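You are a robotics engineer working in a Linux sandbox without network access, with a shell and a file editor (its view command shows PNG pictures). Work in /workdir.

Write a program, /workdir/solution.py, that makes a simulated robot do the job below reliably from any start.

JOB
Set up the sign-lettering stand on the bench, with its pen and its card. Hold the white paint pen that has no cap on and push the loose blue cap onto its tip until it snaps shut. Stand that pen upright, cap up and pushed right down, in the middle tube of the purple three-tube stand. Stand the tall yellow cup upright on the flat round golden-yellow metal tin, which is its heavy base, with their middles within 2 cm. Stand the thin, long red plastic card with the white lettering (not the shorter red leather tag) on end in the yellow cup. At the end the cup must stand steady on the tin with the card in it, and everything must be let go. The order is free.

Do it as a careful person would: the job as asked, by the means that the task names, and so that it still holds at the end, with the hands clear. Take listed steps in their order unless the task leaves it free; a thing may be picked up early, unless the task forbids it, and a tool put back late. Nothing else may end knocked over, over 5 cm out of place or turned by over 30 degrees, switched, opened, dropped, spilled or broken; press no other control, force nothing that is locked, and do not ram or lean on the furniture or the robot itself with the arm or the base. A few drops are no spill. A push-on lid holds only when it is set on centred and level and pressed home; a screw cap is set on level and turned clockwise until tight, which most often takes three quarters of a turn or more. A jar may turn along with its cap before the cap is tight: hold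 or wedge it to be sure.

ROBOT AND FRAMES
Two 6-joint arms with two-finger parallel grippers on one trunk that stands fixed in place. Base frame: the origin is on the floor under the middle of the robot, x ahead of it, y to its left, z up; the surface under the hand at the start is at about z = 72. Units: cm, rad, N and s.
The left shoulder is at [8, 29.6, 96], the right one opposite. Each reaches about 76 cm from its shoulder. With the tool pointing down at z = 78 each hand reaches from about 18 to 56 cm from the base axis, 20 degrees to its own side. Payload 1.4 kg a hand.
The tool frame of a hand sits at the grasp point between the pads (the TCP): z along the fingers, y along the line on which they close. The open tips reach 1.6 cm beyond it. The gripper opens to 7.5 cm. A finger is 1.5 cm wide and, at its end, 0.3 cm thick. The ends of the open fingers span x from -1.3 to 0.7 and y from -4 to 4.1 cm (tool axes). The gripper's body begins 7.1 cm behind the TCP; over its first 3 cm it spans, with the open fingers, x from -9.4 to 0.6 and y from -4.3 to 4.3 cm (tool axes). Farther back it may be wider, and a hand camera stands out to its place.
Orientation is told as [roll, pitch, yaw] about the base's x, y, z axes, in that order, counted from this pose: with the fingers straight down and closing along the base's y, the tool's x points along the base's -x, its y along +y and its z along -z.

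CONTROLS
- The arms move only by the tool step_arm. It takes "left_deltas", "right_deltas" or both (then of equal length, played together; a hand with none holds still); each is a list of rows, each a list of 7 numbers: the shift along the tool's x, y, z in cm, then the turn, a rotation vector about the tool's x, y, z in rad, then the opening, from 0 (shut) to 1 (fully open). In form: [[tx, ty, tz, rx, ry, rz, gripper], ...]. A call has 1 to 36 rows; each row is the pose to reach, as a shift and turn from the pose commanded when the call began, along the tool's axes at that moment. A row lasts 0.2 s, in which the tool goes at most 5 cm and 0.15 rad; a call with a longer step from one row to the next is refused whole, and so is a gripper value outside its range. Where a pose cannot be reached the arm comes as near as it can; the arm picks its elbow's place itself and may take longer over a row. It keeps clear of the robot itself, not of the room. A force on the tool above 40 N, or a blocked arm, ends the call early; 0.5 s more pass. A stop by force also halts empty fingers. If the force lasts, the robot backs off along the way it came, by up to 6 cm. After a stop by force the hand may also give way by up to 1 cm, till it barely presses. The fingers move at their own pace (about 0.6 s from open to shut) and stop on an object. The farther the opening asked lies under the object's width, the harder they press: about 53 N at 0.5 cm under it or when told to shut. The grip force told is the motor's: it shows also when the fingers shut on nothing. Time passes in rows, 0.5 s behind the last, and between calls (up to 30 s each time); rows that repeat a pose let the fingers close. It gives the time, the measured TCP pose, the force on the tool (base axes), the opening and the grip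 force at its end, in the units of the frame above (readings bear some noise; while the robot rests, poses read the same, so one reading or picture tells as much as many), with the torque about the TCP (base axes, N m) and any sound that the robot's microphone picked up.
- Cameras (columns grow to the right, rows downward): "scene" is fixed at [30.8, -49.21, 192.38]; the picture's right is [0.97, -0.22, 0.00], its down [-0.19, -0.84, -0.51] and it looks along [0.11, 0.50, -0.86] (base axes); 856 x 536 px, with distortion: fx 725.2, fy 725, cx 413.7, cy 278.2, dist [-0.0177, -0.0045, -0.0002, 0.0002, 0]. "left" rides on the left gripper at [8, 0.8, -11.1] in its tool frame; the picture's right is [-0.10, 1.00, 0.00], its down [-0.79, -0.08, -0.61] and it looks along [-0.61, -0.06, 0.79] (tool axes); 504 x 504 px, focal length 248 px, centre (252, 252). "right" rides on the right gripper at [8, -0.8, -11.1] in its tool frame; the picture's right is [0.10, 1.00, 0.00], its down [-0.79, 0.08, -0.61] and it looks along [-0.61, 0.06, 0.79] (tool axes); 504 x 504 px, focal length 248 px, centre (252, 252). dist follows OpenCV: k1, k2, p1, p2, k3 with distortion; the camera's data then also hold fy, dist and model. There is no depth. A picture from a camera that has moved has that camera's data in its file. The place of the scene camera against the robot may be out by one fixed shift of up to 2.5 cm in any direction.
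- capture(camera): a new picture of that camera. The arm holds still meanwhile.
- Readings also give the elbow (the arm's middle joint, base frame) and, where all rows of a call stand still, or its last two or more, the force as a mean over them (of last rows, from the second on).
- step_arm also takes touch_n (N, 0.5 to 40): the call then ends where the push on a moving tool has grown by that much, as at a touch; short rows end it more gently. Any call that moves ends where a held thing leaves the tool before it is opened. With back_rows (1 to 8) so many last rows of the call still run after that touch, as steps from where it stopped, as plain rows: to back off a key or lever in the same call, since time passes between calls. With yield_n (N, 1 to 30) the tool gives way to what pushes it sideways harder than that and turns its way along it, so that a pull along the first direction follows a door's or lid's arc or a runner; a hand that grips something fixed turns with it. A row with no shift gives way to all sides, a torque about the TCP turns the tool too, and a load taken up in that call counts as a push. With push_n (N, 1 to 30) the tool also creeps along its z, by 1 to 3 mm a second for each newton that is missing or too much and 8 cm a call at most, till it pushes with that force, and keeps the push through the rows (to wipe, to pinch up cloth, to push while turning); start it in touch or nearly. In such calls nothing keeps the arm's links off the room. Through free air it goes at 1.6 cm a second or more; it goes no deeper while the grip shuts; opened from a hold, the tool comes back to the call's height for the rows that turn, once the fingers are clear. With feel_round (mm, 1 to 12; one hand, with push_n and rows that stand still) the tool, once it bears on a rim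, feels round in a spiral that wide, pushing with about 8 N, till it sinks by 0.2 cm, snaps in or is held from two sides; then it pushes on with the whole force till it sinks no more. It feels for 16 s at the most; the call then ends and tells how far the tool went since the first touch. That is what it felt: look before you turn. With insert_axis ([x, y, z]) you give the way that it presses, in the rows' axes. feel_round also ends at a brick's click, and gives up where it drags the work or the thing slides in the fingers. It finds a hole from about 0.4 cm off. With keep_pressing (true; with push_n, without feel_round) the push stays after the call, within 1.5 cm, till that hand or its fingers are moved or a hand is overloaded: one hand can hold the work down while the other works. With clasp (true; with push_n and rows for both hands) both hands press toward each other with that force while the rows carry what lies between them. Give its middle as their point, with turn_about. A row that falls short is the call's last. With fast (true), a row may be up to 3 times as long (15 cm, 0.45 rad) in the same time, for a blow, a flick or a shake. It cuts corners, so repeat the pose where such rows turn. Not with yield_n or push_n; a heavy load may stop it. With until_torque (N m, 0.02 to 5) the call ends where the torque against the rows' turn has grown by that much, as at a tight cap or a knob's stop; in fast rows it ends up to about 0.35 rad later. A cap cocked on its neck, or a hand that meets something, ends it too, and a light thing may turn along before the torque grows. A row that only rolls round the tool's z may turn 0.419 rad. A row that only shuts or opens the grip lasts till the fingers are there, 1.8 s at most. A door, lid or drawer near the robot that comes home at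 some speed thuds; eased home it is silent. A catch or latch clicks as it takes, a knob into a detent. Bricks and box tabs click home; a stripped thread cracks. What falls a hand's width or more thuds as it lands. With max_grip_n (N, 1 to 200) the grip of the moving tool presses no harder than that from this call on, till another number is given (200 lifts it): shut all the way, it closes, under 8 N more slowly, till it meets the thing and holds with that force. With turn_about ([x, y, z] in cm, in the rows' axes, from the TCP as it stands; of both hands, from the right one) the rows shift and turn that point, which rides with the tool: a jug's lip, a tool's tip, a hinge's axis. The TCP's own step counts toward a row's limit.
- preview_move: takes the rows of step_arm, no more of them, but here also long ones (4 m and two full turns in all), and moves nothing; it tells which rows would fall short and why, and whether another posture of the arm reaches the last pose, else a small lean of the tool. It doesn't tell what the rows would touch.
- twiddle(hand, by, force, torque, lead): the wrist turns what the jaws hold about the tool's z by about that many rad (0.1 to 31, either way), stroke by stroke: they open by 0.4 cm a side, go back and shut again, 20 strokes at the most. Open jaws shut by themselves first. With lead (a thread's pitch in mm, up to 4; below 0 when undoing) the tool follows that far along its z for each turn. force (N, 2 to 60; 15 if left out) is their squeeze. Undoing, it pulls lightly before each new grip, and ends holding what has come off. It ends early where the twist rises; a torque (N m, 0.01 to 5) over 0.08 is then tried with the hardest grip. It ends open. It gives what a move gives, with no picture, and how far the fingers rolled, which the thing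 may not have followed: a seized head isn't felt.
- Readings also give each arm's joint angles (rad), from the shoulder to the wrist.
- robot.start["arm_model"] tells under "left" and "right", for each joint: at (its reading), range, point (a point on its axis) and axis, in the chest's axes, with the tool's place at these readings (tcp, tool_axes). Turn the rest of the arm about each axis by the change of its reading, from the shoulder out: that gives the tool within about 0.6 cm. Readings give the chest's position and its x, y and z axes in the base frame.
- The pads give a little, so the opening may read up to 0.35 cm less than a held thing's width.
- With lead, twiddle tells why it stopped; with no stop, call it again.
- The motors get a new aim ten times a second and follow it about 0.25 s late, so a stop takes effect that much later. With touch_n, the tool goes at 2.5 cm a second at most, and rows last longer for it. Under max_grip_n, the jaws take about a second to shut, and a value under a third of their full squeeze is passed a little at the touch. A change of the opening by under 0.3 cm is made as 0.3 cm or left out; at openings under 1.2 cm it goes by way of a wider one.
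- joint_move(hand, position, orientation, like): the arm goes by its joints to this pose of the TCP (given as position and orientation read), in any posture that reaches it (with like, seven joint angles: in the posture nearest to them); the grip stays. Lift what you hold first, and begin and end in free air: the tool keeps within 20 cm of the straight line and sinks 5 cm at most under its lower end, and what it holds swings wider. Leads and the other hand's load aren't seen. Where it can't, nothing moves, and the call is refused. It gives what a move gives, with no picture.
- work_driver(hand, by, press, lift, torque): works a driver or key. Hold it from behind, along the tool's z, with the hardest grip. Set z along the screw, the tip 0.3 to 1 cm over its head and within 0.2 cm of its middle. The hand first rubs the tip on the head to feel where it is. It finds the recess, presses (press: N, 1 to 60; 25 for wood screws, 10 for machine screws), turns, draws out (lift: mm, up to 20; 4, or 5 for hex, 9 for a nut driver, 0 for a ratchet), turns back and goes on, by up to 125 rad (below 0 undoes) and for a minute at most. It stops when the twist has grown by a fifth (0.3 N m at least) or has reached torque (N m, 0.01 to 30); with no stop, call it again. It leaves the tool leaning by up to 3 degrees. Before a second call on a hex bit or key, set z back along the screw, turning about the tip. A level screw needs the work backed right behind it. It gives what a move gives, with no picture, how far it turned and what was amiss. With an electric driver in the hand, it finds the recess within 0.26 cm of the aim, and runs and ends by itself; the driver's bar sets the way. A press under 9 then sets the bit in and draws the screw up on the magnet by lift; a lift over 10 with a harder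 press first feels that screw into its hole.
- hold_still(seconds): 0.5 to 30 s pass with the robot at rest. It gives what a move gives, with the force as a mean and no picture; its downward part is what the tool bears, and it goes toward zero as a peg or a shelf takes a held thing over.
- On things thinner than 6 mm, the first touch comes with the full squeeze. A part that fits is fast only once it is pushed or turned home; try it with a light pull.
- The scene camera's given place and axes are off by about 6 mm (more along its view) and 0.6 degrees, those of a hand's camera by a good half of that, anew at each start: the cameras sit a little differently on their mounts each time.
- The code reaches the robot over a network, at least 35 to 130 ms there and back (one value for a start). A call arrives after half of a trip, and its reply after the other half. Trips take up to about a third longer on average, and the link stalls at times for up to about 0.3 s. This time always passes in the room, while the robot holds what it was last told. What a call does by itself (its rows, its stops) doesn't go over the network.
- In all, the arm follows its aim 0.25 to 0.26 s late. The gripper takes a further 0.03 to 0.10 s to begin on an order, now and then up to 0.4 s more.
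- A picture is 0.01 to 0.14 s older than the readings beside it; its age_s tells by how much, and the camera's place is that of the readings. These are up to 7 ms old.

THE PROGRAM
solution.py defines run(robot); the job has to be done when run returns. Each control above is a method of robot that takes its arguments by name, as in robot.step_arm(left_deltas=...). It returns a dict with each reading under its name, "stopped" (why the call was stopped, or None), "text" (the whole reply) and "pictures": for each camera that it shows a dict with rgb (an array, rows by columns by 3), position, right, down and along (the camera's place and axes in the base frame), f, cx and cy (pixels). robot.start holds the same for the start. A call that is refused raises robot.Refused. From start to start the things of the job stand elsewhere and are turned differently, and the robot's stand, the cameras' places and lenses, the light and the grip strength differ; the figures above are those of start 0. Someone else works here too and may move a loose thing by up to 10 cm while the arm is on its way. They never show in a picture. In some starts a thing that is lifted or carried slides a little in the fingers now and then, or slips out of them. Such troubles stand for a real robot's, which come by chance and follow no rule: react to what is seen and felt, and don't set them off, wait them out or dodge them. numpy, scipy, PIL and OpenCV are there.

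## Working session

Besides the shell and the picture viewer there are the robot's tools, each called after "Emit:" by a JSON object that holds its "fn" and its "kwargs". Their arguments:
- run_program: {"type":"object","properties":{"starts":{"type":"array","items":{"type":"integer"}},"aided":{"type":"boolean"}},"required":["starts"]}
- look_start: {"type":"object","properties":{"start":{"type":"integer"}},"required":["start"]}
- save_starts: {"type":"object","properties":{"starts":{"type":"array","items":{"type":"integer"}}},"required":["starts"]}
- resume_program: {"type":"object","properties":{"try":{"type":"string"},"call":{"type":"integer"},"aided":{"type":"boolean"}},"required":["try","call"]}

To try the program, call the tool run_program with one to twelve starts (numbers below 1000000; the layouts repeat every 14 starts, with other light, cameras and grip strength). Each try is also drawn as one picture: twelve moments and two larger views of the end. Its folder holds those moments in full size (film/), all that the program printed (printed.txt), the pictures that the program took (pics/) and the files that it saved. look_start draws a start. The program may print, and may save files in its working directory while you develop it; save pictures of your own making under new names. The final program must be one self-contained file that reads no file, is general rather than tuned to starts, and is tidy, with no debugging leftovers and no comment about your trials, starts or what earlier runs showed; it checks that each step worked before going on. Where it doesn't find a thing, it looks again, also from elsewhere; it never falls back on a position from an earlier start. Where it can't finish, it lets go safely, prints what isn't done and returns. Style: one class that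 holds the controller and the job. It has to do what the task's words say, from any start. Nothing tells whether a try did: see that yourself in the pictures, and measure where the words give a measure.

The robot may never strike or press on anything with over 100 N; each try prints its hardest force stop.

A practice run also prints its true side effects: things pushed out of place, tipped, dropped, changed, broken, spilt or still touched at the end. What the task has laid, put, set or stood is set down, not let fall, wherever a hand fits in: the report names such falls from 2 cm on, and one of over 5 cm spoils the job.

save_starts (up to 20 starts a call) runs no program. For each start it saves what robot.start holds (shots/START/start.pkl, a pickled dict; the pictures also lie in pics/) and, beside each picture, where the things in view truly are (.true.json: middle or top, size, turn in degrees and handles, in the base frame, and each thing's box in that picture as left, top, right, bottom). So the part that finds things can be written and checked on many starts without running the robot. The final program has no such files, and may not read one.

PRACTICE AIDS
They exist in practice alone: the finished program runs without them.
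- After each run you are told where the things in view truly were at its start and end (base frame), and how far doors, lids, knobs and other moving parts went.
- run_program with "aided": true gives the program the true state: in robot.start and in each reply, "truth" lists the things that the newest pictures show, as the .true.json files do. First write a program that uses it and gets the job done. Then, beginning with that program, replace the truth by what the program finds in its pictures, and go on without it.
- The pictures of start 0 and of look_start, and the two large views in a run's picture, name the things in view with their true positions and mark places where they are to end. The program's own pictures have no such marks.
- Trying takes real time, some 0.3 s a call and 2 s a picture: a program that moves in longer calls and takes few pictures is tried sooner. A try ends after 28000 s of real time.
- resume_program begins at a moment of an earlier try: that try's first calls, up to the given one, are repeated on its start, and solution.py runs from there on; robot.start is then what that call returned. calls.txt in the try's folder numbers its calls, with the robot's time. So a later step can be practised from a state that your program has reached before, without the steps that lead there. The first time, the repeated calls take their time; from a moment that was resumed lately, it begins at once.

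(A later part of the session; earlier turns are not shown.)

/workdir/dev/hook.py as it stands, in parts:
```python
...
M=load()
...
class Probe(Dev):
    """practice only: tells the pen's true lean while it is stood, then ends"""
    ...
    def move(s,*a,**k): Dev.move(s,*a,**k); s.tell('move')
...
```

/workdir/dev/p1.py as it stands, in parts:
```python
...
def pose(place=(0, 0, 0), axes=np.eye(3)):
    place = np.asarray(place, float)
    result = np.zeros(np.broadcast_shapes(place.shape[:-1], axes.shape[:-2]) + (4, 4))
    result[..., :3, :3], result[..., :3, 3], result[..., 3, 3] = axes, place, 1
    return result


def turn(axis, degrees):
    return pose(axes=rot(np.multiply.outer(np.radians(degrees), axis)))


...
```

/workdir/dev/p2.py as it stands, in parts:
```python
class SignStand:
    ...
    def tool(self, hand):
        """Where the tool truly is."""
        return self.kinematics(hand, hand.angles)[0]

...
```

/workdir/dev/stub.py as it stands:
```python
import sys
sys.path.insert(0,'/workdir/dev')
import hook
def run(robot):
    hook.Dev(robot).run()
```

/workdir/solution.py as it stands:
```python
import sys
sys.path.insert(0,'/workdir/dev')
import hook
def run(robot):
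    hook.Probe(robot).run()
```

```bash
cd /workdir; cut -c1-190 runs/028_start4009/log.txt | sed -n 1,130p | grep -v "^\[[0-9]*\] \(move\|grip\)"
```

```text
[0] look l [] True 0.3s stand q1.00 s0.7 m1[-0.01 -0.02 -0. ] | tin? q0.32 s0.4 m-1 | cup? q1.00 s0.4 m-1 | card q1.00 s1.0 m1[-0.06 0.08 -0.04]
[0] look r [] True 0.0s 
[1] travel left [44.6 26.  88.5] err [-0.05  0.11 -0.08] [0.1 0.1 0.2] F[-0.3, 0.4, 0.4]
[2] look l [] True 0.1s stand q1.00 s1.0 m1[ 0.18 0.32 -0. ] | tin? q1.00 s0.5 m-1 | cup q1.00 s0.9 m0[-0.03 0.41 0. ] | card q1.00 s0.5 m0[ 0.1  0.21 -0.04]
[3] travel right [ 44.7 -25.1  88.5] err [-0.09 -0.2  -0.04] [-0.1  0.1 -0.4] F[-5.2, -1.7, 0.1]
[4] look r [] True 0.4s stand? q0.25 s0.8 m-1 | tin q0.94 s1.0 m0[1.98 0.03 0.01] | pen q0.93 s1.0 m6[ 1.57 -0.06 -0.01] | cap q1.00 s1.0 m0[ 0.32 -0.21 0. ]
[5] travel right [45.2 -8.2 88.5] err [ 0.05 -0.15  0.15] [-0.2  0.  -0.3] F[-4.3, -3.2, 0.0]
[6] look r [] True 0.1s stand q0.98 s0.9 m4[0.  0.19 0.01] | tin q0.93 s1.0 m6[ 0.14 0.16 -0.01] | cup q0.95 s0.7 m5[-0.25 0.25 -0. ] | card q1.00 s1.0 m1[-0.06 0.03 -0.05] | pen q0.93 s1.0 
[7] travel right [ 33. -26.  96.] err [ 0.11 -0.11  0.01] [-0.1 -0.4 -0.2] F[3.2, 1.4, 0.8]
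[8] travel left [44.7 13.1 88.5] err [0.05 0.03 0.13] [0.  0.  0.3] F[-3.8, 2.9, -1.0]
[9] look l [] True 0.1s stand q1.00 s1.0 m1[0.02 0.16 0. ] | tin q0.98 s1.0 m1[0.09 0.12 0. ] | cup q1.00 s0.5 m1[-0.16 0.22 -0. ] | card q1.00 s0.3 m1[-0.04 0.04 -0.05] | pen? q0.76 s1.0 m-
[9] lay_down left 
[9] take left cap False
[9] lay_down right 
[11] travel right [ 44.6 -28.7  81.2] err [-0.16 -0.1   0.04] [0.  0.  0.1] F[0.6, 0.4, 1.9]
[12] look r ['cap'] True 0.1s stand? q1.00 s0.3 m-1 | tin q0.98 s0.7 m1[0.06 0.05 0. ] | pen? q0.57 s1.0 m-1 | cap q1.00 s1.0 m1[ 0.18 -0.11 0. ]
[14] look r ['cap'] True 0.1s stand? q0.95 s0.2 m-1 | tin q0.97 s0.5 m2[0.04 0.04 0. ] | pen? q0.56 s0.9 m-1 | cap q1.00 s1.0 m2[ 0.12 -0.1  0.01]
[18] look r ['cap'] True 0.1s stand? q0.94 s0.1 m-1 | tin? q1.00 s0.2 m-1 | pen? q0.67 s0.7 m-1 | cap q1.00 s1.0 m0[ 0.11 -0.09 0.01]
[22] look r ['cap'] True 0.1s stand? q0.95 s0.1 m-1 | tin? q1.00 s0.2 m-1 | pen? q0.67 s0.8 m-1 | cap q1.00 s0.4 m0[ 0.26 -0.17 0.05]
[22] take right cap True
[23] travel left [33. 29. 96.] err [ 0.11 -0.05  0.06] [-0.  -0.3  0.1] F[2.5, -0.8, 1.1]
[25] travel right [44.5  2.6 77.8] err [ 0.02 -0.05  0.21] [-0.2 -0.1  0. ] F[-0.1, 0.2, 1.8]
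[26] look r ['cap'] True 0.1s stand q1.00 s0.8 m2[-0.02 0.08 -0. ] | tin q0.97 s1.0 m3[-0.  0.05 0. ] | card q1.00 s1.0 m0[-0.06 0.04 -0.05] | cap q1.00 s0.4 m0[-0.  0.17 -0.12]
[30] release right 
[31] look r ['cap'] True 0.1s stand q1.00 s0.9 m1[-0.02 0.09 0. ] | tin q0.94 s1.0 m1[0.01 0.05 0. ] | cup? q0.80 s0.4 m-1 | card q1.00 s0.8 m0[-0.06 0.05 -0.05] | cap q1.00 s1.0 m1[-0.03 -0
[31] lay_down right 
[31] lay_down left 
[33] travel right [ 33. -26.  96.] err [ 0.03 -0.11  0.07] [-0.2  0.1 -0.2] F[-0.3, 1.2, -2.5]
[35] travel left [41.7  5.1 81.2] err [-0.02  0.06  0.03] [ 0.2  0.  -0.1] F[-0.4, -0.8, 1.5]
[36] look l ['cap'] True 0.1s stand q0.99 s1.0 m2[-0.  0.07 0.01] | tin q1.00 s0.8 m1[0.01 0.03 0.01] | card? q1.00 s0.1 m-1 | pen? q0.60 s0.8 m-1 | cap q1.00 s1.0 m1[-0.03 -0.05 -0.02]
[40] look l ['cap'] True 0.1s stand q0.98 s1.0 m1[-0.04 0.06 0.01] | tin q0.96 s0.7 m2023[-0.06 -0.  0.01] | pen? q0.62 s0.7 m-1 | cap q1.00 s1.0 m0[-0.06 -0.04 -0.03]
[46] look l ['cap'] True 0.1s stand q0.86 s1.0 m1[-0.04 0.06 0.01] | tin q0.97 s0.6 m0[-0.08 0.01 0.01] | pen? q0.61 s0.6 m-1 | cap q1.00 s1.0 m0[-0.06 -0.04 -0.03]
[50] look l ['cap'] True 0.1s stand q0.95 s1.0 m0[-0.04 0.06 0.01] | tin q0.95 s0.5 m0[-0.08 0.  0.01] | pen? q0.71 s0.5 m-1 | cap q1.00 s0.4 m1[-0.06 0.  -0.04]
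[50] take left cap True
[50] fetch left cap 
[50] lay_down right 
[51] travel left [41.  14.1 78. ] err [0.23 0.09 0.19] [ 0.1 -0.4  0.3] F[0.3, -0.6, 2.9]
[53] travel right [46.7 -9.9 80.3] err [ 0.16 -0.08  0.12] [-0.1 -0.  -0.2] F[-0.3, 1.0, 2.4]
[54] look r ['pen'] True 0.1s stand q1.00 s0.7 m1[-0.02 0.06 0.01] | tin q1.00 s1.0 m0[-0.05 0.  0.02] | pen q0.98 s1.0 m2[ 0.04 0.  -0.01]
[56] look r ['pen'] True 0.1s stand q1.00 s0.6 m3[-0.  0.05 0.01] | tin q0.93 s1.0 m2[-0.03 -0.01 0.02] | pen q0.96 s1.0 m3[ 0.06 -0.02 -0.01]
[59] look r ['pen'] True 0.1s stand? q1.00 s0.2 m-1 | tin q0.85 s0.9 m1[-0.03 -0.01 0.02] | pen q0.98 s1.0 m1[ 0.05 -0.02 -0.01]
[63] look r ['pen'] True 0.1s stand? q1.00 s0.2 m-1 | tin q0.89 s1.0 m0[-0.04 -0.01 0.02] | pen q1.01 s0.8 m0[-0.01 -0.02 0.06]
[63] take right pen True
[63] fetch right pen 
[63] fetch left cap 
[63] fetch right pen 
[64] travel left [41.  19.4 78. ] err [ 0.02  0.05 -0.2 ] [ 0.4 -0.1 -0. ] F[2.7, -2.3, -2.0]
[66] travel right [40.1 -4.6 83.9] err [ 0.05 -0.12 -0.13] [-0.5  0.1 -0.1] F[-3.7, -1.2, 0.8]
[67] look r ['pen'] True 0.1s stand q1.00 s0.9 m2[-0.01 0.06 0.02] | tin q1.00 s0.8 m1[-0.05 -0.  0.03] | cup q1.00 s0.6 m2[-0.07 0.13 0. ] | card q1.00 s0.6 m0[-0.05 0.04 -0.05] | pen q0.80
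[69] travel left [46.6  7.5 88.3] err [ 0.14 -0.05  0.07] [ 0.4 -0.   0.1] F[-4.1, 0.9, 1.1]
[69] meet right . 1.6 
[70] look l ['pen', 'cap'] True 0.1s stand q1.00 s0.5 m1[-0.01 0.05 0.02] | tin q0.97 s0.5 m1[-0.05 0.  0.03] | card q1.00 s0.4 m1[-0.05 0.03 -0.05] | pen q0.71 s0.8 m1[ 0.  -0.11 -0.04] | c
[71] look r ['pen', 'cap'] True 0.1s stand q0.99 s0.8 m1[-0.03 0.06 0.02] | tin q0.98 s0.7 m1[-0.06 0.02 0.03] | cup q1.00 s0.6 m3[-0.09 0.12 -0.01] | card q1.00 s0.6 m0[-0.06 0.03 -0.05] | 
[73] look l ['pen', 'cap'] True 0.1s stand q1.00 s0.5 m1[-0.01 0.06 0.02] | tin q0.97 s0.4 m6[-0.04 0.02 0.03] | card q1.00 s0.5 m2[-0.04 0.02 -0.05] | pen q0.82 s0.8 m2[ 0.04 -0.03 -0.02] |
[74] look r ['pen', 'cap'] True 0.1s stand q0.98 s0.9 m1[-0.01 0.06 0.02] | tin q0.96 s0.7 m1[-0.04 0.02 0.03] | cup q1.00 s0.6 m3[-0.05 0.13 -0.01] | card q1.00 s0.6 m0[-0.03 0.03 -0.04] | 
[80] look l ['pen', 'cap'] True 0.1s stand q1.00 s0.5 m2[-0.01 0.06 0.03] | tin q0.92 s0.5 m1[-0.04 0.03 0.03] | card q1.00 s0.5 m1[-0.03 0.02 -0.04] | pen q0.86 s0.7 m3[ 0.05 -0.04 -0.04] |
[81] look r ['pen', 'cap'] True 0.1s stand q0.98 s0.9 m1[-0.01 0.06 0.03] | tin q0.96 s0.7 m1[-0.04 0.03 0.03] | cup q1.00 s0.6 m2[-0.05 0.13 -0.02] | card q1.00 s0.6 m0[-0.03 0.02 -0.04] | 
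[89] look l ['pen', 'cap'] True 0.1s stand q1.00 s0.4 m1[-0.01 0.06 0.03] | tin q1.00 s0.5 m2[-0.04 0.03 0.03] | card q1.00 s0.4 m0[-0.03 0.02 -0.04] | pen q0.87 s0.6 m2[ 0.06 -0.  -0.06] | 
[92] look l ['pen', 'cap'] True 0.1s stand? q1.00 s0.2 m-1 | tin q1.00 s0.5 m5[-0.04 0.03 0.03] | card? q1.00 s0.2 m-1 | pen q0.91 s0.6 m2[ 0.07 0.19 -0. ] | cap q1.00 s0.3 m0[ 0.09 0.05 -0.
[92] hook_on 0 False [ 0.2  -0.46  5.  ] [-0.82  0.87]
[97] look l ['pen', 'cap'] True 0.1s stand? q1.00 s0.2 m-1 | tin q0.94 s0.5 m5[-0.04 0.03 0.03] | card q1.00 s0.3 m3[-0.05 0.01 -0.04] | pen q0.73 s0.8 m0[0.07 0.09 0.06] | cap q1.00 s0.4 m0
[98] look r ['pen', 'cap'] True 0.1s stand q0.99 s0.9 m2[-0.02 0.06 0.03] | tin q0.96 s0.8 m0[-0.05 0.03 0.03] | cup q1.00 s0.5 m2[-0.07 0.13 -0.02] | card q1.00 s0.6 m1[-0.05 0.02 -0.04] | 
[101] look l ['pen', 'cap'] True 0.1s stand? q1.00 s0.2 m-1 | tin q1.00 s0.5 m6[-0.06 0.03 0.03] | card? q1.00 s0.2 m-1 | pen q0.78 s0.8 m1[0.08 0.02 0.01] | cap q1.00 s0.4 m0[0.03 0.06 0. ]
[102] look r ['pen', 'cap'] False 0.1s stand q0.99 s0.8 m1[-0.03 0.06 0.03] | tin q0.98 s0.8 m0[-0.06 0.03 0.03] | cup q0.96 s0.5 m2[-0.07 0.12 -0.02] | card q1.00 s0.6 m0[-0.05 0.02 -0.04] 
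[104] look l ['pen', 'cap'] True 0.1s stand? q1.00 s0.2 m-1 | tin q0.97 s0.5 m8[-0.07 0.03 0.03] | card? q1.00 s0.2 m-1 | pen q0.82 s0.8 m2[0.08 0.05 0.05] | cap q0.95 s0.4 m0[0.02 0.1 0.01]
[105] look r ['pen', 'cap'] True 0.1s stand q0.99 s0.9 m1[-0.03 0.06 0.03] | tin q0.95 s0.8 m0[-0.06 0.03 0.03] | cup q0.96 s0.5 m2[-0.07 0.12 -0.02] | card q1.00 s0.6 m0[-0.05 0.02 -0.04] |
[107] look l ['pen', 'cap'] True 0.1s stand? q1.00 s0.1 m-1 | tin q1.00 s0.3 m2[-0.07 0.02 0.03] | card? q1.00 s0.2 m-1 | pen q0.90 s0.6 m0[0.06 0.03 0.04] | cap q1.00 s0.4 m0[0.03 0.07 0.05
[109] look l ['pen', 'cap'] True 0.1s stand? q1.00 s0.1 m-1 | tin q0.91 s0.3 m3[-0.07 0.02 0.03] | card? q1.00 s0.2 m-1 | pen q0.92 s0.6 m1[0.08 0.04 0.06] | cap q1.00 s0.4 m0[-0.  0.08 0.03
[113] look l ['pen', 'cap'] True 0.1s stand? q1.00 s0.1 m-1 | tin q0.92 s0.3 m2[-0.07 0.02 0.03] | card? q1.00 s0.2 m-1 | pen q0.94 s0.6 m0[ 0.07 0.04 -0.03] | cap q1.00 s0.4 m0[-0.05 0.01 -
[116] look l ['pen', 'cap'] True 0.1s stand? q0.96 s0.2 m-1 | tin? q0.80 s0.3 m-1 | card? q1.00 s0.3 m-1 | pen q0.94 s0.5 m1[ 0.06 -0.  0.07] | cap q1.00 s0.4 m0[ 0.07 0.05 -0.01]
[116] hook_on 180 True [-0.03 -0.05  3.43] [ 0.86 -1.49]
[118]   reply None ['heard: snap']
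[121] look l ['pen', 'cap'] True 0.1s stand? q1.00 s0.2 m-1 | tin? q0.85 s0.3 m-1 | card? q1.00 s0.3 m-1 | pen q0.64 s0.5 m10[ 0.19 -0.02 -0.1 ] | cap q1.00 s0.3 m1[0.04 0.08 0.03]
[121] press_home True [0.01 0.05 3.44] [ 0.55 -0.53]
[123] release right 
[124] look r ['pen'] True 0.1s stand q0.99 s0.8 m1[-0.04 0.05 0.02] | tin q0.98 s1.0 m1[-0.07 0.01 0.03] | card q1.00 s0.6 m1[-0.06 0.01 -0.04] | pen q0.76 s0.9 m1[ 0.06 -0.21 0.09]
[125] look l ['pen'] True 0.1s stand? q1.00 s0.2 m-1 | tin q0.85 s0.3 m6[-0.09 0.  0.03] | card? q1.00 s0.3 m-1 | pen q0.95 s0.7 m3[ 0.07 0.13 -0.01]
[125] cap_pen 
[126] travel right [ 33. -26.  96.] err [-0.06 -0.03 -0.09] [0.1 0.2 0.1] F[2.2, -0.9, -0.4]
[128] travel left [53.6 10.2 93. ] err [ 0.1  -0.   -0.01] [-0.2  0.5  0. ] F[6.1, -2.3, 2.4]
[129] look l ['stand', 'pen'] True 0.1s stand q1.00 s0.4 m1[-0.04 0.04 0.02] | tin q0.95 s1.0 m3[-0.08 0.01 0.03] | pen q0.69 s0.7 m4[-0.03 0.04 -0.01]
[132] look l ['stand', 'pen'] True 0.1s stand q1.00 s0.5 m1[-0.04 0.04 0.03] | tin q0.96 s1.0 m2[-0.08 0.01 0.03] | pen q0.70 s0.7 m3[-0.05 0.  0.03]
[144] release left 
[144] put pen 
[145] look l ['pen', 'stand'] True 0.1s stand q1.00 s0.7 m0[0.07 0.02 0.02] | tin q0.92 s1.0 m2[ 0.03 -0.01 0.02] | pen q0.75 s0.7 m1[-0.08 0.13 0.17]
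[145] stand_pen 
[146] lay_down left 
[147] travel left [33. 26. 96.] err [ 0.09 -0.01 -0.08] [ 0.2 -0.4 -0. ] F[2.5, -1.6, -0.1]
[147] lay_down right 
[148] travel right [ 33. -26.  96.] err [-0.01  0.03  0.06] [ 0.2 -0.   0.2] F[2.2, -0.4, 1.9]
```

```bash
cd /workdir; cat >> dev/hook.py <<'E'

class Lean(Probe):
    """practice only: leaves the pen leaning on the rim the first time"""
    def push_down(s,hand,force):
        if getattr(s,'leant',0): return Probe.push_down(s,hand,force)
        s.leant=1; p=s.stand.pose[:3,3]; u=(p-hand.arm.point[0])*[1,1,0]; u/=np.linalg.norm(u)
        way={54:0,59:90,49:180}[min((54,59,49),key=lambda x:abs(x-p[0]))]+(0 if p[1]<12 else 135)
        axis=M.rot(np.radians(way)*M.Z)@np.cross(u,M.Z); c=p+(s.stand.seat+2)*M.Z
        s.move(hand,M.pose(c+0.1*M.Z)@M.turn(axis,9)@M.pose(-c)@s.tool(hand),pace=0.3,within=0.1)
E
sed 's/hook.Dev/hook.Lean/' dev/stub.py > solution.py
```

```text
(no output)
```

Emit:
{"fn": "run_program", "kwargs": {"starts": [4002,4011,4008,4003], "aided": true}}

```text
start 4002: the program ran to its end; ended at 409 s after 303 calls; force stops 0; side effects: none; picture: runs/029_start4002/film.png
truly, at the start (base frame, cm): paint pen middle [50.1, -9.9, 72.8], turned 91.0 degrees; paint pen stand middle well top [54.0, 10.0, 72.8], turned 0.0 degrees; pen cup middle [50.1, 34.8, 76.5], turned -50.0 degrees; wax tin middle [48.3, 0.3, 73.0], turned -102.0 degrees; colour swatch middle [39.8, 11.7, 72.2], turned 170.0 degrees; pen tub top [50.1, 34.8, 72.4], turned -50.0 degrees; wheeled stand middle [10.5, 299.0, 33.7], turned 0.0 degrees; paint pen cap middle [48.0, -28.0, 74.0], turned 0.0 degrees; badge front middle [61.2, -48.5, 72.3], turned -88.0 degrees; paint pen stand middle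 [54.0, 10.0, 74.4], turned 0.0 degrees; badge back middle [61.2, -40.0, 72.3], turned -88.0 degrees; leather key tag middle [63.0, -58.0, 72.2], turned -88.0 degrees; ball bearing middle [60.5, -28.5, 72.3], turned -92.0 degrees; badge front middle [68.0, -47.0, 72.3], turned -95.0 degrees; printed vase middle [65.1, 27.1, 76.5], turned 20.0 degrees; badge back middle [68.0, -39.0, 72.3], turned -95.0 degrees
truly, at the end (base frame, cm): paint pen middle [54.2, 9.7, 78.9], turned 20.0 degrees; paint pen stand middle well top [54.1, 9.9, 72.8], turned 0.0 degrees; pen cup middle [50.1, 34.8, 76.5], turned -50.0 degrees; wax tin middle [48.3, 0.3, 73.0], turned -102.0 degrees; colour swatch middle [39.8, 11.7, 72.2], turned 170.0 degrees; pen tub top [50.1, 34.8, 72.4], turned -50.0 degrees; wheeled stand middle [10.5, 299.0, 33.7], turned 0.0 degrees; paint pen cap middle [54.2, 9.7, 84.3], turned -11.0 degrees; paint pen stand middle [54.1, 9.9, 74.4], turned 0.0 degrees; ball bearing middle [60.5, -28.5, 72.3], turned -92.0 degrees; idler wheel middle [61.2, -20.0, 72.9], turned -88.0 degrees; printed vase middle [65.1, 27.1, 76.5], turned 20.0 degrees; game turret middle [54.0, 50.0, 74.8], turned -95.0 degrees; badge back middle [61.2, -40.0, 72.3], turned -88.0 degrees; ball bearing middle [64.5, -30.0, 72.3], turned -88.0 degrees; game turret middle [48.0, 56.0, 74.8], turned -88.0 degrees
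truly, parts that move: insert press power switch turns from 0 (shut) to 24 (open) degrees: -0 at the start, -0 to -0 on the way, -0 at the end; bench scale tare button slides from 0 (shut) to 3 (open) mm: -0 at the start, -0 to -0 on the way, -0 at the end
 lean [-47.2  32.5] | est foot [  0.87 -35.57  -1.63] lean [-46.9  32.8] F [-1. -2. -2.]
move    foot [  1.12 -35.66  -0.3 ] lean [-47.2  32.5] | est foot [  0.67 -35.68  -0.29] lean [-46.9  32.9] F [-2. -1. -2.]
grip    foot [  1.12 -35.66  -0.3 ] lean [-47.2  32.5] | est foot [  0.67 -35.7   -0.13] lean [-46.9  33. ] F [-2. -0. -1.]
move    foot [  6.18 -15.93   6.86] lean [-50.   20.6] | est foot [  5.84 -15.91   6.82] lean [-49.8  20.9] F [-1. -2.  1.]
move    foot [  6.14 -16.     6.83] lean [-49.6  21.2] | est foot [  5.87 -15.84   6.78] lean [-49.8  20.9] F [ 2. -1. -5.]
move    foot [  6.14 -16.     6.83] lean [-49.6  21.2] | est foot [  5.87 -15.81   6.77] lean [-49.8  21. ] F [-3.  0.  2.]
grip    foot [  6.26 -15.72   6.83] lean [-50.2  19.8] | est foot [  5.87 -15.77   6.82] lean [-49.8  21. ] F [-3.  1.  2.]
grip    foot [  6.26 -15.72   6.83] lean [-50.2  19.8] | est foot [  5.83 -15.78   6.73] lean [-49.7  21. ] F [-3.  1.  2.]
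move    foot [  6.28 -15.89   6.86] lean [-50.   20.6] | est foot [  5.84 -15.79   6.73] lean [-49.7  21. ] F [-2.  1.  3.]
move    foot [ 0.5  -0.13  2.58] lean [-1.4  0.6] | est foot [-0.    0.02  2.85] lean [0.1 0. ] F [-1.  1. -2.]
move    foot [ 1.14 -0.31  2.39] lean [-2.8  1.1] | est foot [ 0.97 -0.25  2.5 ] lean [-1.9  0.5] F [2. 1. 7.]
stand_pen: the pen has caught on the rim of the stand
relax   foot [ 1.25 -0.27  2.49] lean [-3.8  0.7] | est foot [ 0.99 -0.35  2.63] lean [-1.9  0.7] F [ 2. -0.  1.]
move    foot [ 0.72 -0.38  4.69] lean [-1.8  1.5] | est foot [ 0.66 -0.32  4.97] lean [-1.2  0.6] F [ 0. -1. -3.]
move    foot [ 0.1  -0.19  2.68] lean [-1.4  0.6] | est foot [-0.17 -0.11  2.75] lean [ 0.3 -0.1] F [-3. -1.  0.]
move    foot [ 0.05 -0.09  0.78] lean [-1.  -0.4] | est foot [-0.17 -0.07  0.92] lean [ 0.3 -0. ] F [-0.  1.  1.]
move    foot [ 0.15 -0.05 -1.52] lean [-1.  -0.4] | est foot [-0.09  0.04 -1.45] lean [0.  0.1] F [-0. -0.  3.]
push    foot [ 0.23 -0.25 -1.62] lean [-1.4  0.6] | est foot [-0.19  0.04 -1.64] lean [0.2 0.1] F [-1. -0.  9.]
relax   foot [ 0.23 -0.25 -1.52] lean [-1.4  0.6] | est foot [ 0.02 -0.11 -1.38] lean [-0.2  0.1] F [6. 0. 2.]
grip    foot [ 0.17 -0.15 -1.62] lean [0. 0.] | est foot [ 0.   0.  -1.6] lean [ 0. -0.] F [2. 1. 0.]
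move    foot [ 0.17 -0.15 -1.62] lean [0. 0.] | est foot [ 0.   0.  -1.6] lean [ 0. -0.] F [ 5. -0. -0.]
end     foot [ 0.17 -0.15 -1.62] lean [0. 0.] | est foot [-0.09 -0.1  -1.51] lean [1.9 0.1] F [ 5. -0. -0.]
The sign-lettering stand is set up.

start 4011: the program ran to its end; ended at 400 s after 274 calls; force stops 0; side effects: none; picture: runs/029_start4011/film.png
truly, at the start (base frame, cm): paint pen middle [55.1, -9.9, 72.8], turned 91.0 degrees; paint pen stand middle well top [59.0, 10.0, 72.8], turned 0.0 degrees; pen cup middle [60.0, 28.0, 76.5], turned 74.0 degrees; wax tin middle [48.8, -1.7, 73.0], turned 16.0 degrees; colour swatch middle [56.9, 19.0, 72.2], turned 158.0 degrees; pen tub top [60.0, 28.0, 72.4], turned 74.0 degrees; wheeled stand middle [15.5, 299.0, 33.7], turned 0.0 degrees; paint pen cap middle [53.0, -28.0, 74.0], turned 0.0 degrees; badge front middle [66.2, -48.5, 72.3], turned -88.0 degrees; badge back middle [66.2, -40.0, 72.3], turned -88.0 degrees; paint pen stand middle [59.0, 10.0, 74.4], turned 0.0 degrees; leather key tag middle [68.0, -58.0, 72.2], turned -88.0 degrees; ball bearing middle [65.5, -28.5, 72.3], turned -92.0 degrees; badge front middle [73.0, -47.0, 72.3], turned -95.0 degrees; leather key tag middle [73.0, -57.5, 72.2], turned -95.0 degrees; printed vase middle [70.1, 27.1, 76.5], turned 20.0 degrees
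truly, at the end (base frame, cm): paint pen middle [58.2, 8.2, 78.9], turned -51.0 degrees; paint pen stand middle well top [58.2, 8.2, 72.8], turned 0.0 degrees; pen cup middle [60.0, 28.0, 76.5], turned 74.0 degrees; wax tin middle [48.8, -1.7, 73.0], turned 16.0 degrees; colour swatch middle [56.9, 19.0, 72.2], turned 158.0 degrees; pen tub top [60.0, 28.0, 72.4], turned 74.0 degrees; wheeled stand middle [15.5, 299.0, 33.7], turned 0.0 degrees; paint pen cap middle [58.2, 8.2, 84.3], turned -177.0 degrees; paint pen stand middle [58.2, 8.2, 74.4], turned 0.0 degrees; ball bearing middle [65.5, -28.5, 72.3], turned -92.0 degrees; idler wheel middle [66.2, -20.0, 72.9], turned -88.0 degrees; printed vase middle [70.1, 27.1, 76.5], turned 20.0 degrees; badge back middle [66.2, -40.0, 72.3], turned -88.0 degrees; printed vase middle [70.2, 38.0, 76.5], turned 0.0 degrees; ball bearing middle [69.5, -30.0, 72.3], turned -88.0 degrees
truly, parts that move: bench scale tare button slides from 0 (shut) to 3 (open) mm: -0 at the start, -0 to -0 on the way, -0 at the end
.]
grip    foot [  3.14 -14.69  -1.71] lean [-43.8 -36.9] | est foot [  3.16 -14.92  -1.62] lean [-44.3 -36.3] F [ 3. -1.  1.]
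move    foot [  3.14 -14.69  -1.71] lean [-43.8 -36.9] | est foot [  3.17 -14.82  -1.62] lean [-44.1 -36.6] F [3. 1. 0.]
move    foot [  3.14 -14.69  -1.71] lean [-43.8 -36.9] | est foot [  3.16 -14.82  -1.61] lean [-44.1 -36.6] F [2. 0. 1.]
move    foot [  3.14 -14.69  -1.71] lean [-43.8 -36.9] | est foot [  3.16 -14.82  -1.61] lean [-44.1 -36.6] F [ 2. -0.  1.]
grip    foot [  3.13 -14.63  -1.71] lean [-44.  -36.6] | est foot [  3.16 -14.82  -1.61] lean [-44.1 -36.6] F [3. 1. 0.]
move    foot [  3.01 -14.64  -0.81] lean [-43.8 -36.9] | est foot [  3.12 -14.82  -0.58] lean [-44.  -36.6] F [ 2. -0.  0.]
grip    foot [  3.12 -14.81  -0.6 ] lean [-44.5 -36.1] | est foot [  3.09 -14.8   -0.85] lean [-43.9 -36.7] F [3. 0. 0.]
move    foot [  3.99 -22.22   3.71] lean [-44.2   8.3] | est foot [  4.01 -22.39   3.79] lean [-43.9   7.5] F [-3.  1.  2.]
move    foot [  3.93 -22.21   3.64] lean [-43.7   8.2] | est foot [  4.   -22.41   3.83] lean [-44.1   7.9] F [-1. -0. -3.]
move    foot [  3.97 -22.3    3.64] lean [-43.7   8.2] | est foot [  4.   -22.41   3.81] lean [-43.8   7.5] F [-3.  1.  3.]
grip    foot [  3.97 -22.3    3.64] lean [-43.7   8.2] | est foot [  3.99 -22.44   3.8 ] lean [-43.8   7.4] F [-2.  2.  2.]
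grip    foot [  3.97 -22.3    3.64] lean [-43.7   8.2] | est foot [  4.03 -22.34   3.82] lean [-43.8   7.5] F [-2.  1.  2.]
move    foot [  4.11 -22.21   3.69] lean [-44.2   7.7] | est foot [  4.04 -22.35   3.82] lean [-43.8   7.5] F [-2.  2.  2.]
move    foot [ 0.04 -0.11  2.88] lean [-0.4  1. ] | est foot [0.02 0.08 3.  ] lean [0.1 0. ] F [ 3. -1. -2.]
move    foot [-0.04  0.09  1.08] lean [0. 0.] | est foot [-0.05 -0.02  1.03] lean [ 0.  -0.1] F [-0. -0.  1.]
move    foot [-0.04  0.09 -1.52] lean [0. 0.] | est foot [-0.08 -0.04 -1.56] lean [0.1 0.1] F [-1.  1.  1.]
push    foot [-0.04  0.09 -1.62] lean [0. 0.] | est foot [-0.2   0.04 -1.84] lean [ 0.3 -0. ] F [ 0. -0.  7.]
relax   foot [-0.04  0.09 -1.62] lean [0. 0.] | est foot [-0.   -0.05 -1.59] lean [-0.1  0. ] F [-7.  0. -1.]
grip    foot [ 0.    0.   -1.62] lean [0. 0.] | est foot [ 0.   0.  -1.6] lean [-0.  0.] F [ 1.  0. -1.]
move    foot [ 0.    0.   -1.62] lean [0. 0.] | est foot [ 0.   0.  -1.6] lean [-0.  0.] F [5. 0. 0.]
end     foot [ 0.    0.   -1.62] lean [0. 0.] | est foot [-0.38  0.05 -1.5 ] lean [ 2.  -0.3] F [5. 0. 0.]
The sign-lettering stand is set up.

start 4008: the program ran to its end; ended at 233 s after 180 calls; force stops 0; side effects: none; picture: runs/029_start4008/film.png
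truly, at the start (base frame, cm): paint pen middle [45.1, -14.9, 72.8], turned 91.0 degrees; paint pen stand middle well top [49.0, 5.0, 72.8], turned 0.0 degrees; pen cup middle [44.7, 31.1, 76.5], turned 170.0 degrees; wax tin middle [39.8, -5.8, 73.0], turned 32.0 degrees; colour swatch middle [50.9, 15.9, 72.2], turned -42.0 degrees; pen tub top [44.7, 31.1, 72.4], turned 170.0 degrees; wheeled stand middle [5.5, 294.0, 33.7], turned 0.0 degrees; paint pen stand middle [49.0, 5.0, 74.4], turned 0.0 degrees; printed vase middle [60.1, 22.1, 76.5], turned 20.0 degrees; paint pot cap middle [62.5, 7.5, 77.2], turned -92.0 degrees; printed vase middle [60.2, 33.0, 76.5], turned 0.0 degrees; paint pot middle [62.5, 7.5, 74.7], turned -92.0 degrees; printed mount middle [56.0, -3.5, 72.9], turned -88.0 degrees; game turret middle [49.0, 45.0, 74.8], turned -95.0 degrees; paint pen cap middle [43.0, -33.0, 74.0], turned 0.0 degrees; bench scale tare button middle [67.6, 20.3, 75.6], slid to -0.0 (shut 0.0, open 0.3)
truly, at the end (base frame, cm): paint pen middle [49.0, 4.9, 78.9], turned 93.0 degrees; paint pen stand middle well top [48.8, 5.0, 72.8], turned 0.0 degrees; pen cup middle [44.7, 31.1, 76.5], turned 170.0 degrees; wax tin middle [39.8, -5.8, 73.0], turned 32.0 degrees; colour swatch middle [50.9, 15.9, 72.2], turned -42.0 degrees; wheeled stand middle [5.5, 294.0, 33.7], turned 0.0 degrees; paint pen cap middle [49.0, 4.9, 84.3], turned -17.0 degrees; game turret middle [49.0, 45.0, 74.8], turned -95.0 degrees; idler wheel middle [56.2, -25.0, 72.9], turned -88.0 degrees; ball bearing middle [55.5, -33.5, 72.3], turned -92.0 degrees; printed vase middle [60.1, 22.1, 76.5], turned 20.0 degrees; printed vase middle [60.2, 33.0, 76.5], turned 0.0 degrees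; game turret middle [43.0, 51.0, 74.8], turned -88.0 degrees; paint pen stand middle [48.8, 5.0, 74.4], turned 0.0 degrees; brass insert middle [55.5, -10.5, 72.6], turned -92.0 degrees; ball bearing middle [59.5, -35.0, 72.3], turned -88.0 degrees
truly, parts that move: bench scale tare button slides from 0 (shut) to 3 (open) mm: -0 at the start, -0 to -0 on the way, -0 at the end; bench scale power switch turns from 0 (shut) to 24 (open) degrees: -0 at the start, -0 to -0 on the way, -0 at the end; insert press power switch turns from 0 (shut) to 24 (open) degrees: -0 at the start, -0 to -0 on the way, -0 at the end
move    foot [0.   0.   2.88] lean [0. 0.] | est foot [0.03 0.   2.93] lean [-0.1 -0. ] F [-6. -0. -2.]
move    foot [-0.09 -0.05  0.98] lean [0. 0.] | est foot [-0.16  0.12  0.98] lean [ 0.3 -0. ] F [-0. -0.  3.]
move    foot [-0.09 -0.05 -1.52] lean [0. 0.] | est foot [-0.13 -0.11 -1.5 ] lean [0.2 0.1] F [-0.  0.  2.]
move    foot [-0.29 -0.1  -1.45] lean [8.6 0.1] | est foot [-0.32 -0.15 -1.41] lean [9.  0.1] F [-5.  1.  0.]
relax   foot [-0.44 -0.06 -1.43] lean [10.  -0.3] | est foot [-0.25 -0.13 -1.37] lean [8.8 0.1] F [1. 1. 1.]
grip    foot [-0.44 -0.06 -1.43] lean [10.  -0.3] | est foot [ 0.   0.  -1.6] lean [0. 0.] F [4. 0. 1.]
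move    foot [-0.44 -0.06 -1.43] lean [10.  -0.3] | est foot [ 0.   0.  -1.6] lean [0. 0.] F [ 1. -1. -1.]
grip    foot [-0.44 -0.06 -1.43] lean [10.  -0.3] | est foot [-0.69 -0.07 -1.25] lean [11.  -0.2] F [ 6. -0.  1.]
move    foot [-0.44 -0.06 -1.43] lean [10.  -0.3] | est foot [-0.74 -0.07 -1.25] lean [11.1 -0.2] F [ 3. -1.  1.]
move    foot [-0.44 -0.06 -1.43] lean [10.  -0.3] | est foot [-0.68 -0.07 -1.24] lean [10.6 -0.1] F [-4. -1.  0.]
move    foot [-0.44 -0.06 -1.43] lean [10.  -0.3] | est foot [-0.69 -0.06 -1.27] lean [10.7 -0.2] F [-6. -0. -1.]
grip    foot [-0.29 -0.1  -1.45] lean [8.6 0.1] | est foot [-0.69 -0.06 -1.27] lean [10.7 -0.2] F [-5. -0.  0.]
move    foot [-0.2  -0.05 -0.55] lean [8.6 0.1] | est foot [-0.89 -0.13 -0.25] lean [11.2  0.1] F [ 0.  0. -3.]
move    foot [0.08 0.28 2.88] lean [-0.9 -0.5] | est foot [-0.19  0.09  2.92] lean [0.4 0. ] F [-2. -1. -2.]
move    foot [0.04 0.14 2.98] lean [0. 0.] | est foot [-0.13 -0.06  2.98] lean [0.2 0.1] F [ 3. -1.  1.]
move    foot [0.   0.   0.98] lean [0. 0.] | est foot [-0.18 -0.11  0.97] lean [0.1 0. ] F [-0.  0.  2.]
move    foot [ 0.19 -0.13 -1.62] lean [-0.5  0.9] | est foot [-0.13  0.06 -1.57] lean [ 0.1 -0. ] F [ 2. -0.  2.]
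push    foot [ 0.19 -0.13 -1.62] lean [-0.5  0.9] | est foot [-0.26 -0.13 -1.81] lean [0.3 0.3] F [-1. -1.  8.]
relax   foot [ 0.22  0.01 -1.52] lean [0. 0.] | est foot [-0.03 -0.1  -1.54] lean [-0.1  0.1] F [-2.  1. -1.]
grip    foot [ 0.22  0.01 -1.62] lean [0. 0.] | est foot [ 0.   0.  -1.6] lean [ 0. -0.] F [-0.  0. -0.]
move    foot [ 0.22  0.01 -1.62] lean [0. 0.] | est foot [ 0.   0.  -1.6] lean [ 0. -0.] F [ 3.  0. -0.]
end     foot [ 0.22  0.01 -1.62] lean [0. 0.] | est foot [-0.22 -0.02 -1.28] lean [ 0.9 -0.3] F [ 3.  0. -0.]
The sign-lettering stand is set up.

start 4003: the program ran to its end; ended at 267 s after 209 calls; force stops 0; side effects: none; picture: runs/029_start4003/film.png
truly, at the start (base frame, cm): paint pen middle [50.1, -4.9, 72.8], turned 91.0 degrees; paint pen stand middle well top [54.0, 15.0, 72.8], turned 0.0 degrees; pen cup middle [46.4, 32.9, 76.5], turned -83.0 degrees; wax tin middle [49.2, 5.7, 73.0], turned -5.0 degrees; colour swatch middle [35.1, 18.8, 72.2], turned -111.0 degrees; wheeled stand middle [10.5, 304.0, 33.7], turned 0.0 degrees; paint pen stand middle [54.0, 15.0, 74.4], turned 0.0 degrees; printed vase middle [65.1, 32.1, 76.5], turned 20.0 degrees; paint pen cap middle [48.0, -23.0, 74.0], turned 0.0 degrees; badge front middle [61.2, -43.5, 72.3], turned -88.0 degrees; badge back middle [61.2, -35.0, 72.3], turned -88.0 degrees; printed vase middle [65.2, 43.0, 76.5], turned 0.0 degrees; leather key tag middle [63.0, -53.0, 72.2], turned -88.0 degrees; paint pot cap middle [67.5, 17.5, 77.2], turned -92.0 degrees; game turret middle [54.0, 55.0, 74.8], turned -95.0 degrees; paint pot middle [67.5, 17.5, 74.7], turned -92.0 degrees
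truly, at the end (base frame, cm): paint pen middle [53.3, 14.2, 78.9], turned 53.0 degrees; paint pen stand middle well top [53.2, 14.3, 72.8], turned 3.0 degrees; pen cup middle [46.4, 32.9, 76.5], turned -83.0 degrees; wax tin middle [49.2, 5.7, 73.0], turned -5.0 degrees; colour swatch middle [35.1, 18.8, 72.2], turned -111.0 degrees; wheeled stand middle [10.5, 304.0, 33.7], turned 0.0 degrees; paint pen cap middle [53.3, 14.2, 84.3], turned -75.0 degrees; paint pen stand middle [53.2, 14.3, 74.4], turned 3.0 degrees; ball bearing middle [60.5, -23.5, 72.3], turned -92.0 degrees; badge back middle [61.2, -35.0, 72.3], turned -88.0 degrees; idler wheel middle [61.2, -15.0, 72.9], turned -88.0 degrees; printed vase middle [65.1, 32.1, 76.5], turned 20.0 degrees; ball bearing middle [64.5, -25.0, 72.3], turned -88.0 degrees; paint pot cap middle [67.5, 17.5, 77.2], turned -92.0 degrees; badge front middle [61.2, -43.5, 72.3], turned -88.0 degrees; printed mount middle [61.0, 6.5, 72.9], turned -88.0 degrees
truly, parts that move: insert press power switch turns from 0 (shut) to 24 (open) degrees: -0 at the start, -0 to -0 on the way, -0 at the end; bench scale tare button slides from 0 (shut) to 3 (open) mm: -0 at the start, -0 to -0 on the way, -0 at the end
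[-0.21  0.14 -1.45] lean [ 6.3 -5.9] | est foot [-0.1   0.31 -1.26] lean [ 6.4 -6.3] F [ 3. -0.  0.]
grip    foot [-0.38  0.31 -1.43] lean [ 7.6 -6.5] | est foot [ 0.   0.  -1.6] lean [-0. -0.] F [1. 0. 0.]
move    foot [-0.38  0.31 -1.43] lean [ 7.6 -6.5] | est foot [ 0.   0.  -1.6] lean [-0. -0.] F [ 2.  0. -3.]
grip    foot [-0.38  0.31 -1.43] lean [ 7.6 -6.5] | est foot [-0.57  0.44 -1.19] lean [ 6.4 -5.4] F [ 0.  1. -0.]
move    foot [-0.38  0.31 -1.43] lean [ 7.6 -6.5] | est foot [-0.44  0.34 -1.38] lean [ 7.7 -6.4] F [ 2. -1. -1.]
grip    foot [-0.38  0.31 -1.43] lean [ 7.6 -6.5] | est foot [-0.48  0.35 -1.36] lean [ 8.  -6.5] F [ 3.  0. -2.]
move    foot [-0.38  0.31 -1.43] lean [ 7.6 -6.5] | est foot [-0.49  0.34 -1.35] lean [ 8.  -6.5] F [-6.  0. -0.]
move    foot [-0.38  0.31 -1.43] lean [ 7.6 -6.5] | est foot [-0.5   0.34 -1.33] lean [ 8.1 -6.5] F [-2.  0.  0.]
move    foot [-0.38  0.31 -1.43] lean [ 7.6 -6.5] | est foot [-0.48  0.32 -1.33] lean [ 7.9 -6.3] F [-4. -0.  0.]
grip    foot [-0.27  0.17 -1.46] lean [ 8.1 -0.7] | est foot [-0.49  0.31 -1.33] lean [ 8.  -6.2] F [-2. -0.  0.]
move    foot [-0.23  0.07 -0.66] lean [ 8.1 -0.7] | est foot [-0.81 -0.88 -0.43] lean [ 8.9 -0.2] F [-4.  1. -4.]
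stand_pen: the stand isn't where it was
relax   foot [0.51 0.7  5.08] lean [0. 0.] | est foot [-0.31 -0.26  5.3 ] lean [-0.6  0.5] F [ 2. -0.  1.]
move    foot [-0.02  0.01  2.38] lean [ 1.3 -0.7] | est foot [-0.19 -0.13  2.72] lean [0.5 0.2] F [3. 0. 0.]
move    foot [-0.14 -0.26  2.48] lean [1.  0.3] | est foot [-0.33 -0.07  2.71] lean [0.4 0.1] F [-3. -1. -2.]
move    foot [ 0.25 -0.13  2.78] lean [0. 0.] | est foot [-0.05  0.05  2.93] lean [ 0. -0.] F [-4. -1. -0.]
move    foot [ 0.16 -0.16  0.68] lean [0. 0.] | est foot [-0.09 -0.08  0.83] lean [-0.1 -0. ] F [-2.  0.  2.]
move    foot [-0.02  0.01 -1.62] lean [ 1.3 -0.7] | est foot [-0.09  0.04 -1.43] lean [-0.1 -0. ] F [-3. -2.  2.]
push    foot [ 0.22 -0.03 -1.62] lean [0. 0.] | est foot [-0.14 -0.02 -1.57] lean [0.1 0.1] F [-2. -0.  7.]
relax   foot [ 0.22 -0.03 -1.62] lean [0. 0.] | est foot [-0.01 -0.18 -1.36] lean [-0.1  0.5] F [ 0.  0. -0.]
grip    foot [ 0.13 -0.06 -1.62] lean [0. 0.] | est foot [ 0.   0.  -1.6] lean [-0.  0.] F [ 2.  0. -1.]
move    foot [ 0.13 -0.06 -1.62] lean [0. 0.] | est foot [ 0.   0.  -1.6] lean [-0.  0.] F [ 2.  0. -2.]
end     foot [ 0.13 -0.06 -1.62] lean [0. 0.] | est foot [-0.14  0.28 -1.55] lean [ 1.4 -2.2] F [ 2.  0. -2.]
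The sign-lettering stand is set up.
```

```bash
cd /workdir; for r in 4002 4011 4003; do echo == $r; awk '/\] cap_pen/{f=1} f' runs/029_start$r/log.txt | grep -v "^\[[0-9]*\] \(move\|grip\|look\)" | cut -c1-110 | head -24; done
```

```text
== 4002
[105] cap_pen 
[106] travel right [ 33. -26.  96.] err [-0.01  0.02 -0.16] [0.2 0.2 0.2] F[1.8, 0.1, -0.4]
[108] travel left [53.5 10.1 92.9] err [-0.22  0.16 -0.51] [0.2 0.6 0.4] F[5.6, -1.2, 0.2]
[130] release left 
[130] put pen 
[131] lay_down left 
[134] travel left [49.2 11.6 91.5] err [-0.06  0.04 -0.09] [-0.   0.1  0.2] F[-3.9, 2.6, -2.0]
[149] take left pen True
[150] travel left [54.3  9.8 92.8] err [-0.17  0.08 -0.08] [-0.1  0.1  0.4] F[-7.3, 1.6, -1.9]
[159] FAIL put pen the pen has caught on the rim of the stand
[159] FAIL stand_pen the pen has caught on the rim of the stand
[164] travel left [54.3  9.8 92.8] err [-0.05  0.12  0.06] [-0.1 -0.3  0.3] F[-5.9, 3.1, -2.8]
[176] FAIL put pen the pen has caught on the rim of the stand
[176] FAIL stand_pen the pen has caught on the rim of the stand
[181] travel left [54.3  9.8 92.8] err [-0.09  0.1  -0.06] [0.  0.2 0.1] F[-6.8, 0.8, -1.7]
[197] FAIL put pen the pen has caught on the rim of the stand
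[197] FAIL stand_pen the pen has caught on the rim of the stand
[202] travel right [ 33.  -41.2  96. ] err [-0.15 -0.06 -0.15] [ 0.   0.3 -0.3] F[-2.2, 2.2, -1.7]
[204] travel left [39.5 -9.8 78.5] err [-0.24 -0.07 -0.19] [ 0.4  0.4 -0.2] F[-0.8, 1.0, 3.2]
[213] release left 
[214] lay_down left 
[214] lay_down right 
[214] lay_down right 
[217] travel left [33. 26. 96.] err [ 0.04 -0.01 -0.11] [-0.  -0.1  0.1] F[-3.1, 0.0, -1.4]
== 4011
[86] cap_pen 
[87] travel right [ 33. -26.  96.] err [-0.19  0.12 -0.02] [0.3 0.2 0.1] F[0.3, 0.3, -2.9]
[89] travel left [58.8  9.7 92.9] err [-0.26  0.14 -0.43] [ 0.   0.8 -0.1] F[9.0, -3.5, 1.1]
[133] release left 
[133] put pen 
[134] lay_down left 
[137] travel left [54.8  9.6 91.1] err [ 0.01  0.18 -0.23] [0.3 0.5 0.1] F[4.9, -2.1, -0.3]
[158] take left pen True
[159] travel left [59.2  9.9 92.8] err [-0.07 -0.02 -0.36] [ 0.1  0.6 -0.2] F[7.1, -2.9, 1.4]
[161] FAIL put pen the stand isn't where it was
[161] FAIL stand_pen the stand isn't where it was
[165] travel left [46.  26.7 87. ] err [-0.02 -0.02 -0.09] [-0.2  0.1 -0. ] F[-0.1, -0.2, 0.9]
[166] travel right [52.   2.7 86.8] err [-0.22  0.02 -0.05] [-0.2 -0.1 -0.5] F[-3.4, -2.4, 1.0]
[167] find stand 
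[168] travel right [ 33. -26.  96.] err [-0.04 -0.09 -0.05] [-0.   0.1  0.2] F[-0.3, 0.0, -2.0]
[170] travel left [58.3  8.3 92.9] err [0.01 0.07 0.02] [-0.  0.  0.] F[0.4, -0.2, 2.1]
[172] FAIL put pen the stand isn't where it was
[172] FAIL stand_pen the stand isn't where it was
[176] travel left [46.  23.4 87. ] err [-0.    0.11 -0.11] [-0.3  0.2  0.4] F[-0.3, 0.2, 1.8]
[177] travel right [53.4 -0.6 86.8] err [-0.08 -0.09  0.05] [-0.  -0.1 -0.3] F[-4.9, -1.8, 0.5]
[178] find stand 
[179] travel right [ 33. -26.  96.] err [0.12 0.04 0.06] [ 0.2 -0.3  0.1] F[3.0, 1.3, 0.7]
[181] travel left [58.3  8.2 92.9] err [ 0.02  0.   -0.01] [ 0.1  0.1 -0.1] F[3.1, -0.7, 1.8]
[183] FAIL put pen the stand isn't where it was
== 4003
[95] cap_pen 
[96] travel right [ 33. -26.  96.] err [-0.04 -0.01  0.06] [ 0.4 -0.2 -0.1] F[2.1, 0.5, -0.8]
[98] travel left [53.9 15.4 92.9] err [ 0.03 -0.06 -0.07] [0.2 0.1 0.2] F[5.7, -1.3, 1.7]
[124] release left 
[124] put pen 
[126] travel left [50.2 16.4 94.5] err [-0.01  0.04 -0.44] [0.1 0.5 0.2] F[-0.3, -0.6, -1.8]
[128] travel left [54.9 19.9 87.5] err [0.06 0.16 0.17] [ 0.3 -0.2  0.3] F[-6.9, 0.4, -0.3]
[130] travel left [42.1 17.1 87.5] err [-0.07 -0.01 -0.15] [-0.1  0.3 -0.1] F[3.3, -0.5, -0.5]
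[132] travel left [50.2  3.4 86.6] err [ 0.04 -0.06  0.18] [-0.1 -0.1 -0.3] F[-2.1, 1.3, -0.9]
[134] travel left [51.9 32.  87.5] err [-0.05  0.15  0.08] [ 0.2 -0.2  0.2] F[-4.1, -1.3, 0.0]
[135] find pen 
[135] lay_down left 
[138] travel left [51.1 15.7 91.7] err [-0.14  0.14 -0.13] [0.3 0.1 0.1] F[1.8, -0.4, -1.4]
[145] travel left [51.4 15.4 91.4] err [-0.21 -0.01  0.01] [-0.1  0.4  0.1] F[-4.8, 2.1, -0.5]
[161] take left pen True
[162] travel left [53.9 15.6 92.8] err [-0.05  0.05 -0.3 ] [ 0.2  0.6 -0.1] F[4.5, -1.5, 0.5]
[164] FAIL put pen the stand isn't where it was
[164] FAIL stand_pen the stand isn't where it was
[167] travel left [51.1 18.4 90. ] err [0.08 0.19 0.19] [ 0.  -0.6  0.3] F[-0.4, -0.6, 1.6]
[168] find stand 
[169] travel left [53.2 14.8 92.7] err [-0.1   0.17 -0.31] [0.3 0.3 0.1] F[3.2, -0.8, 1.0]
[205] release left 
[205] put pen 
[206] stand_pen 
```

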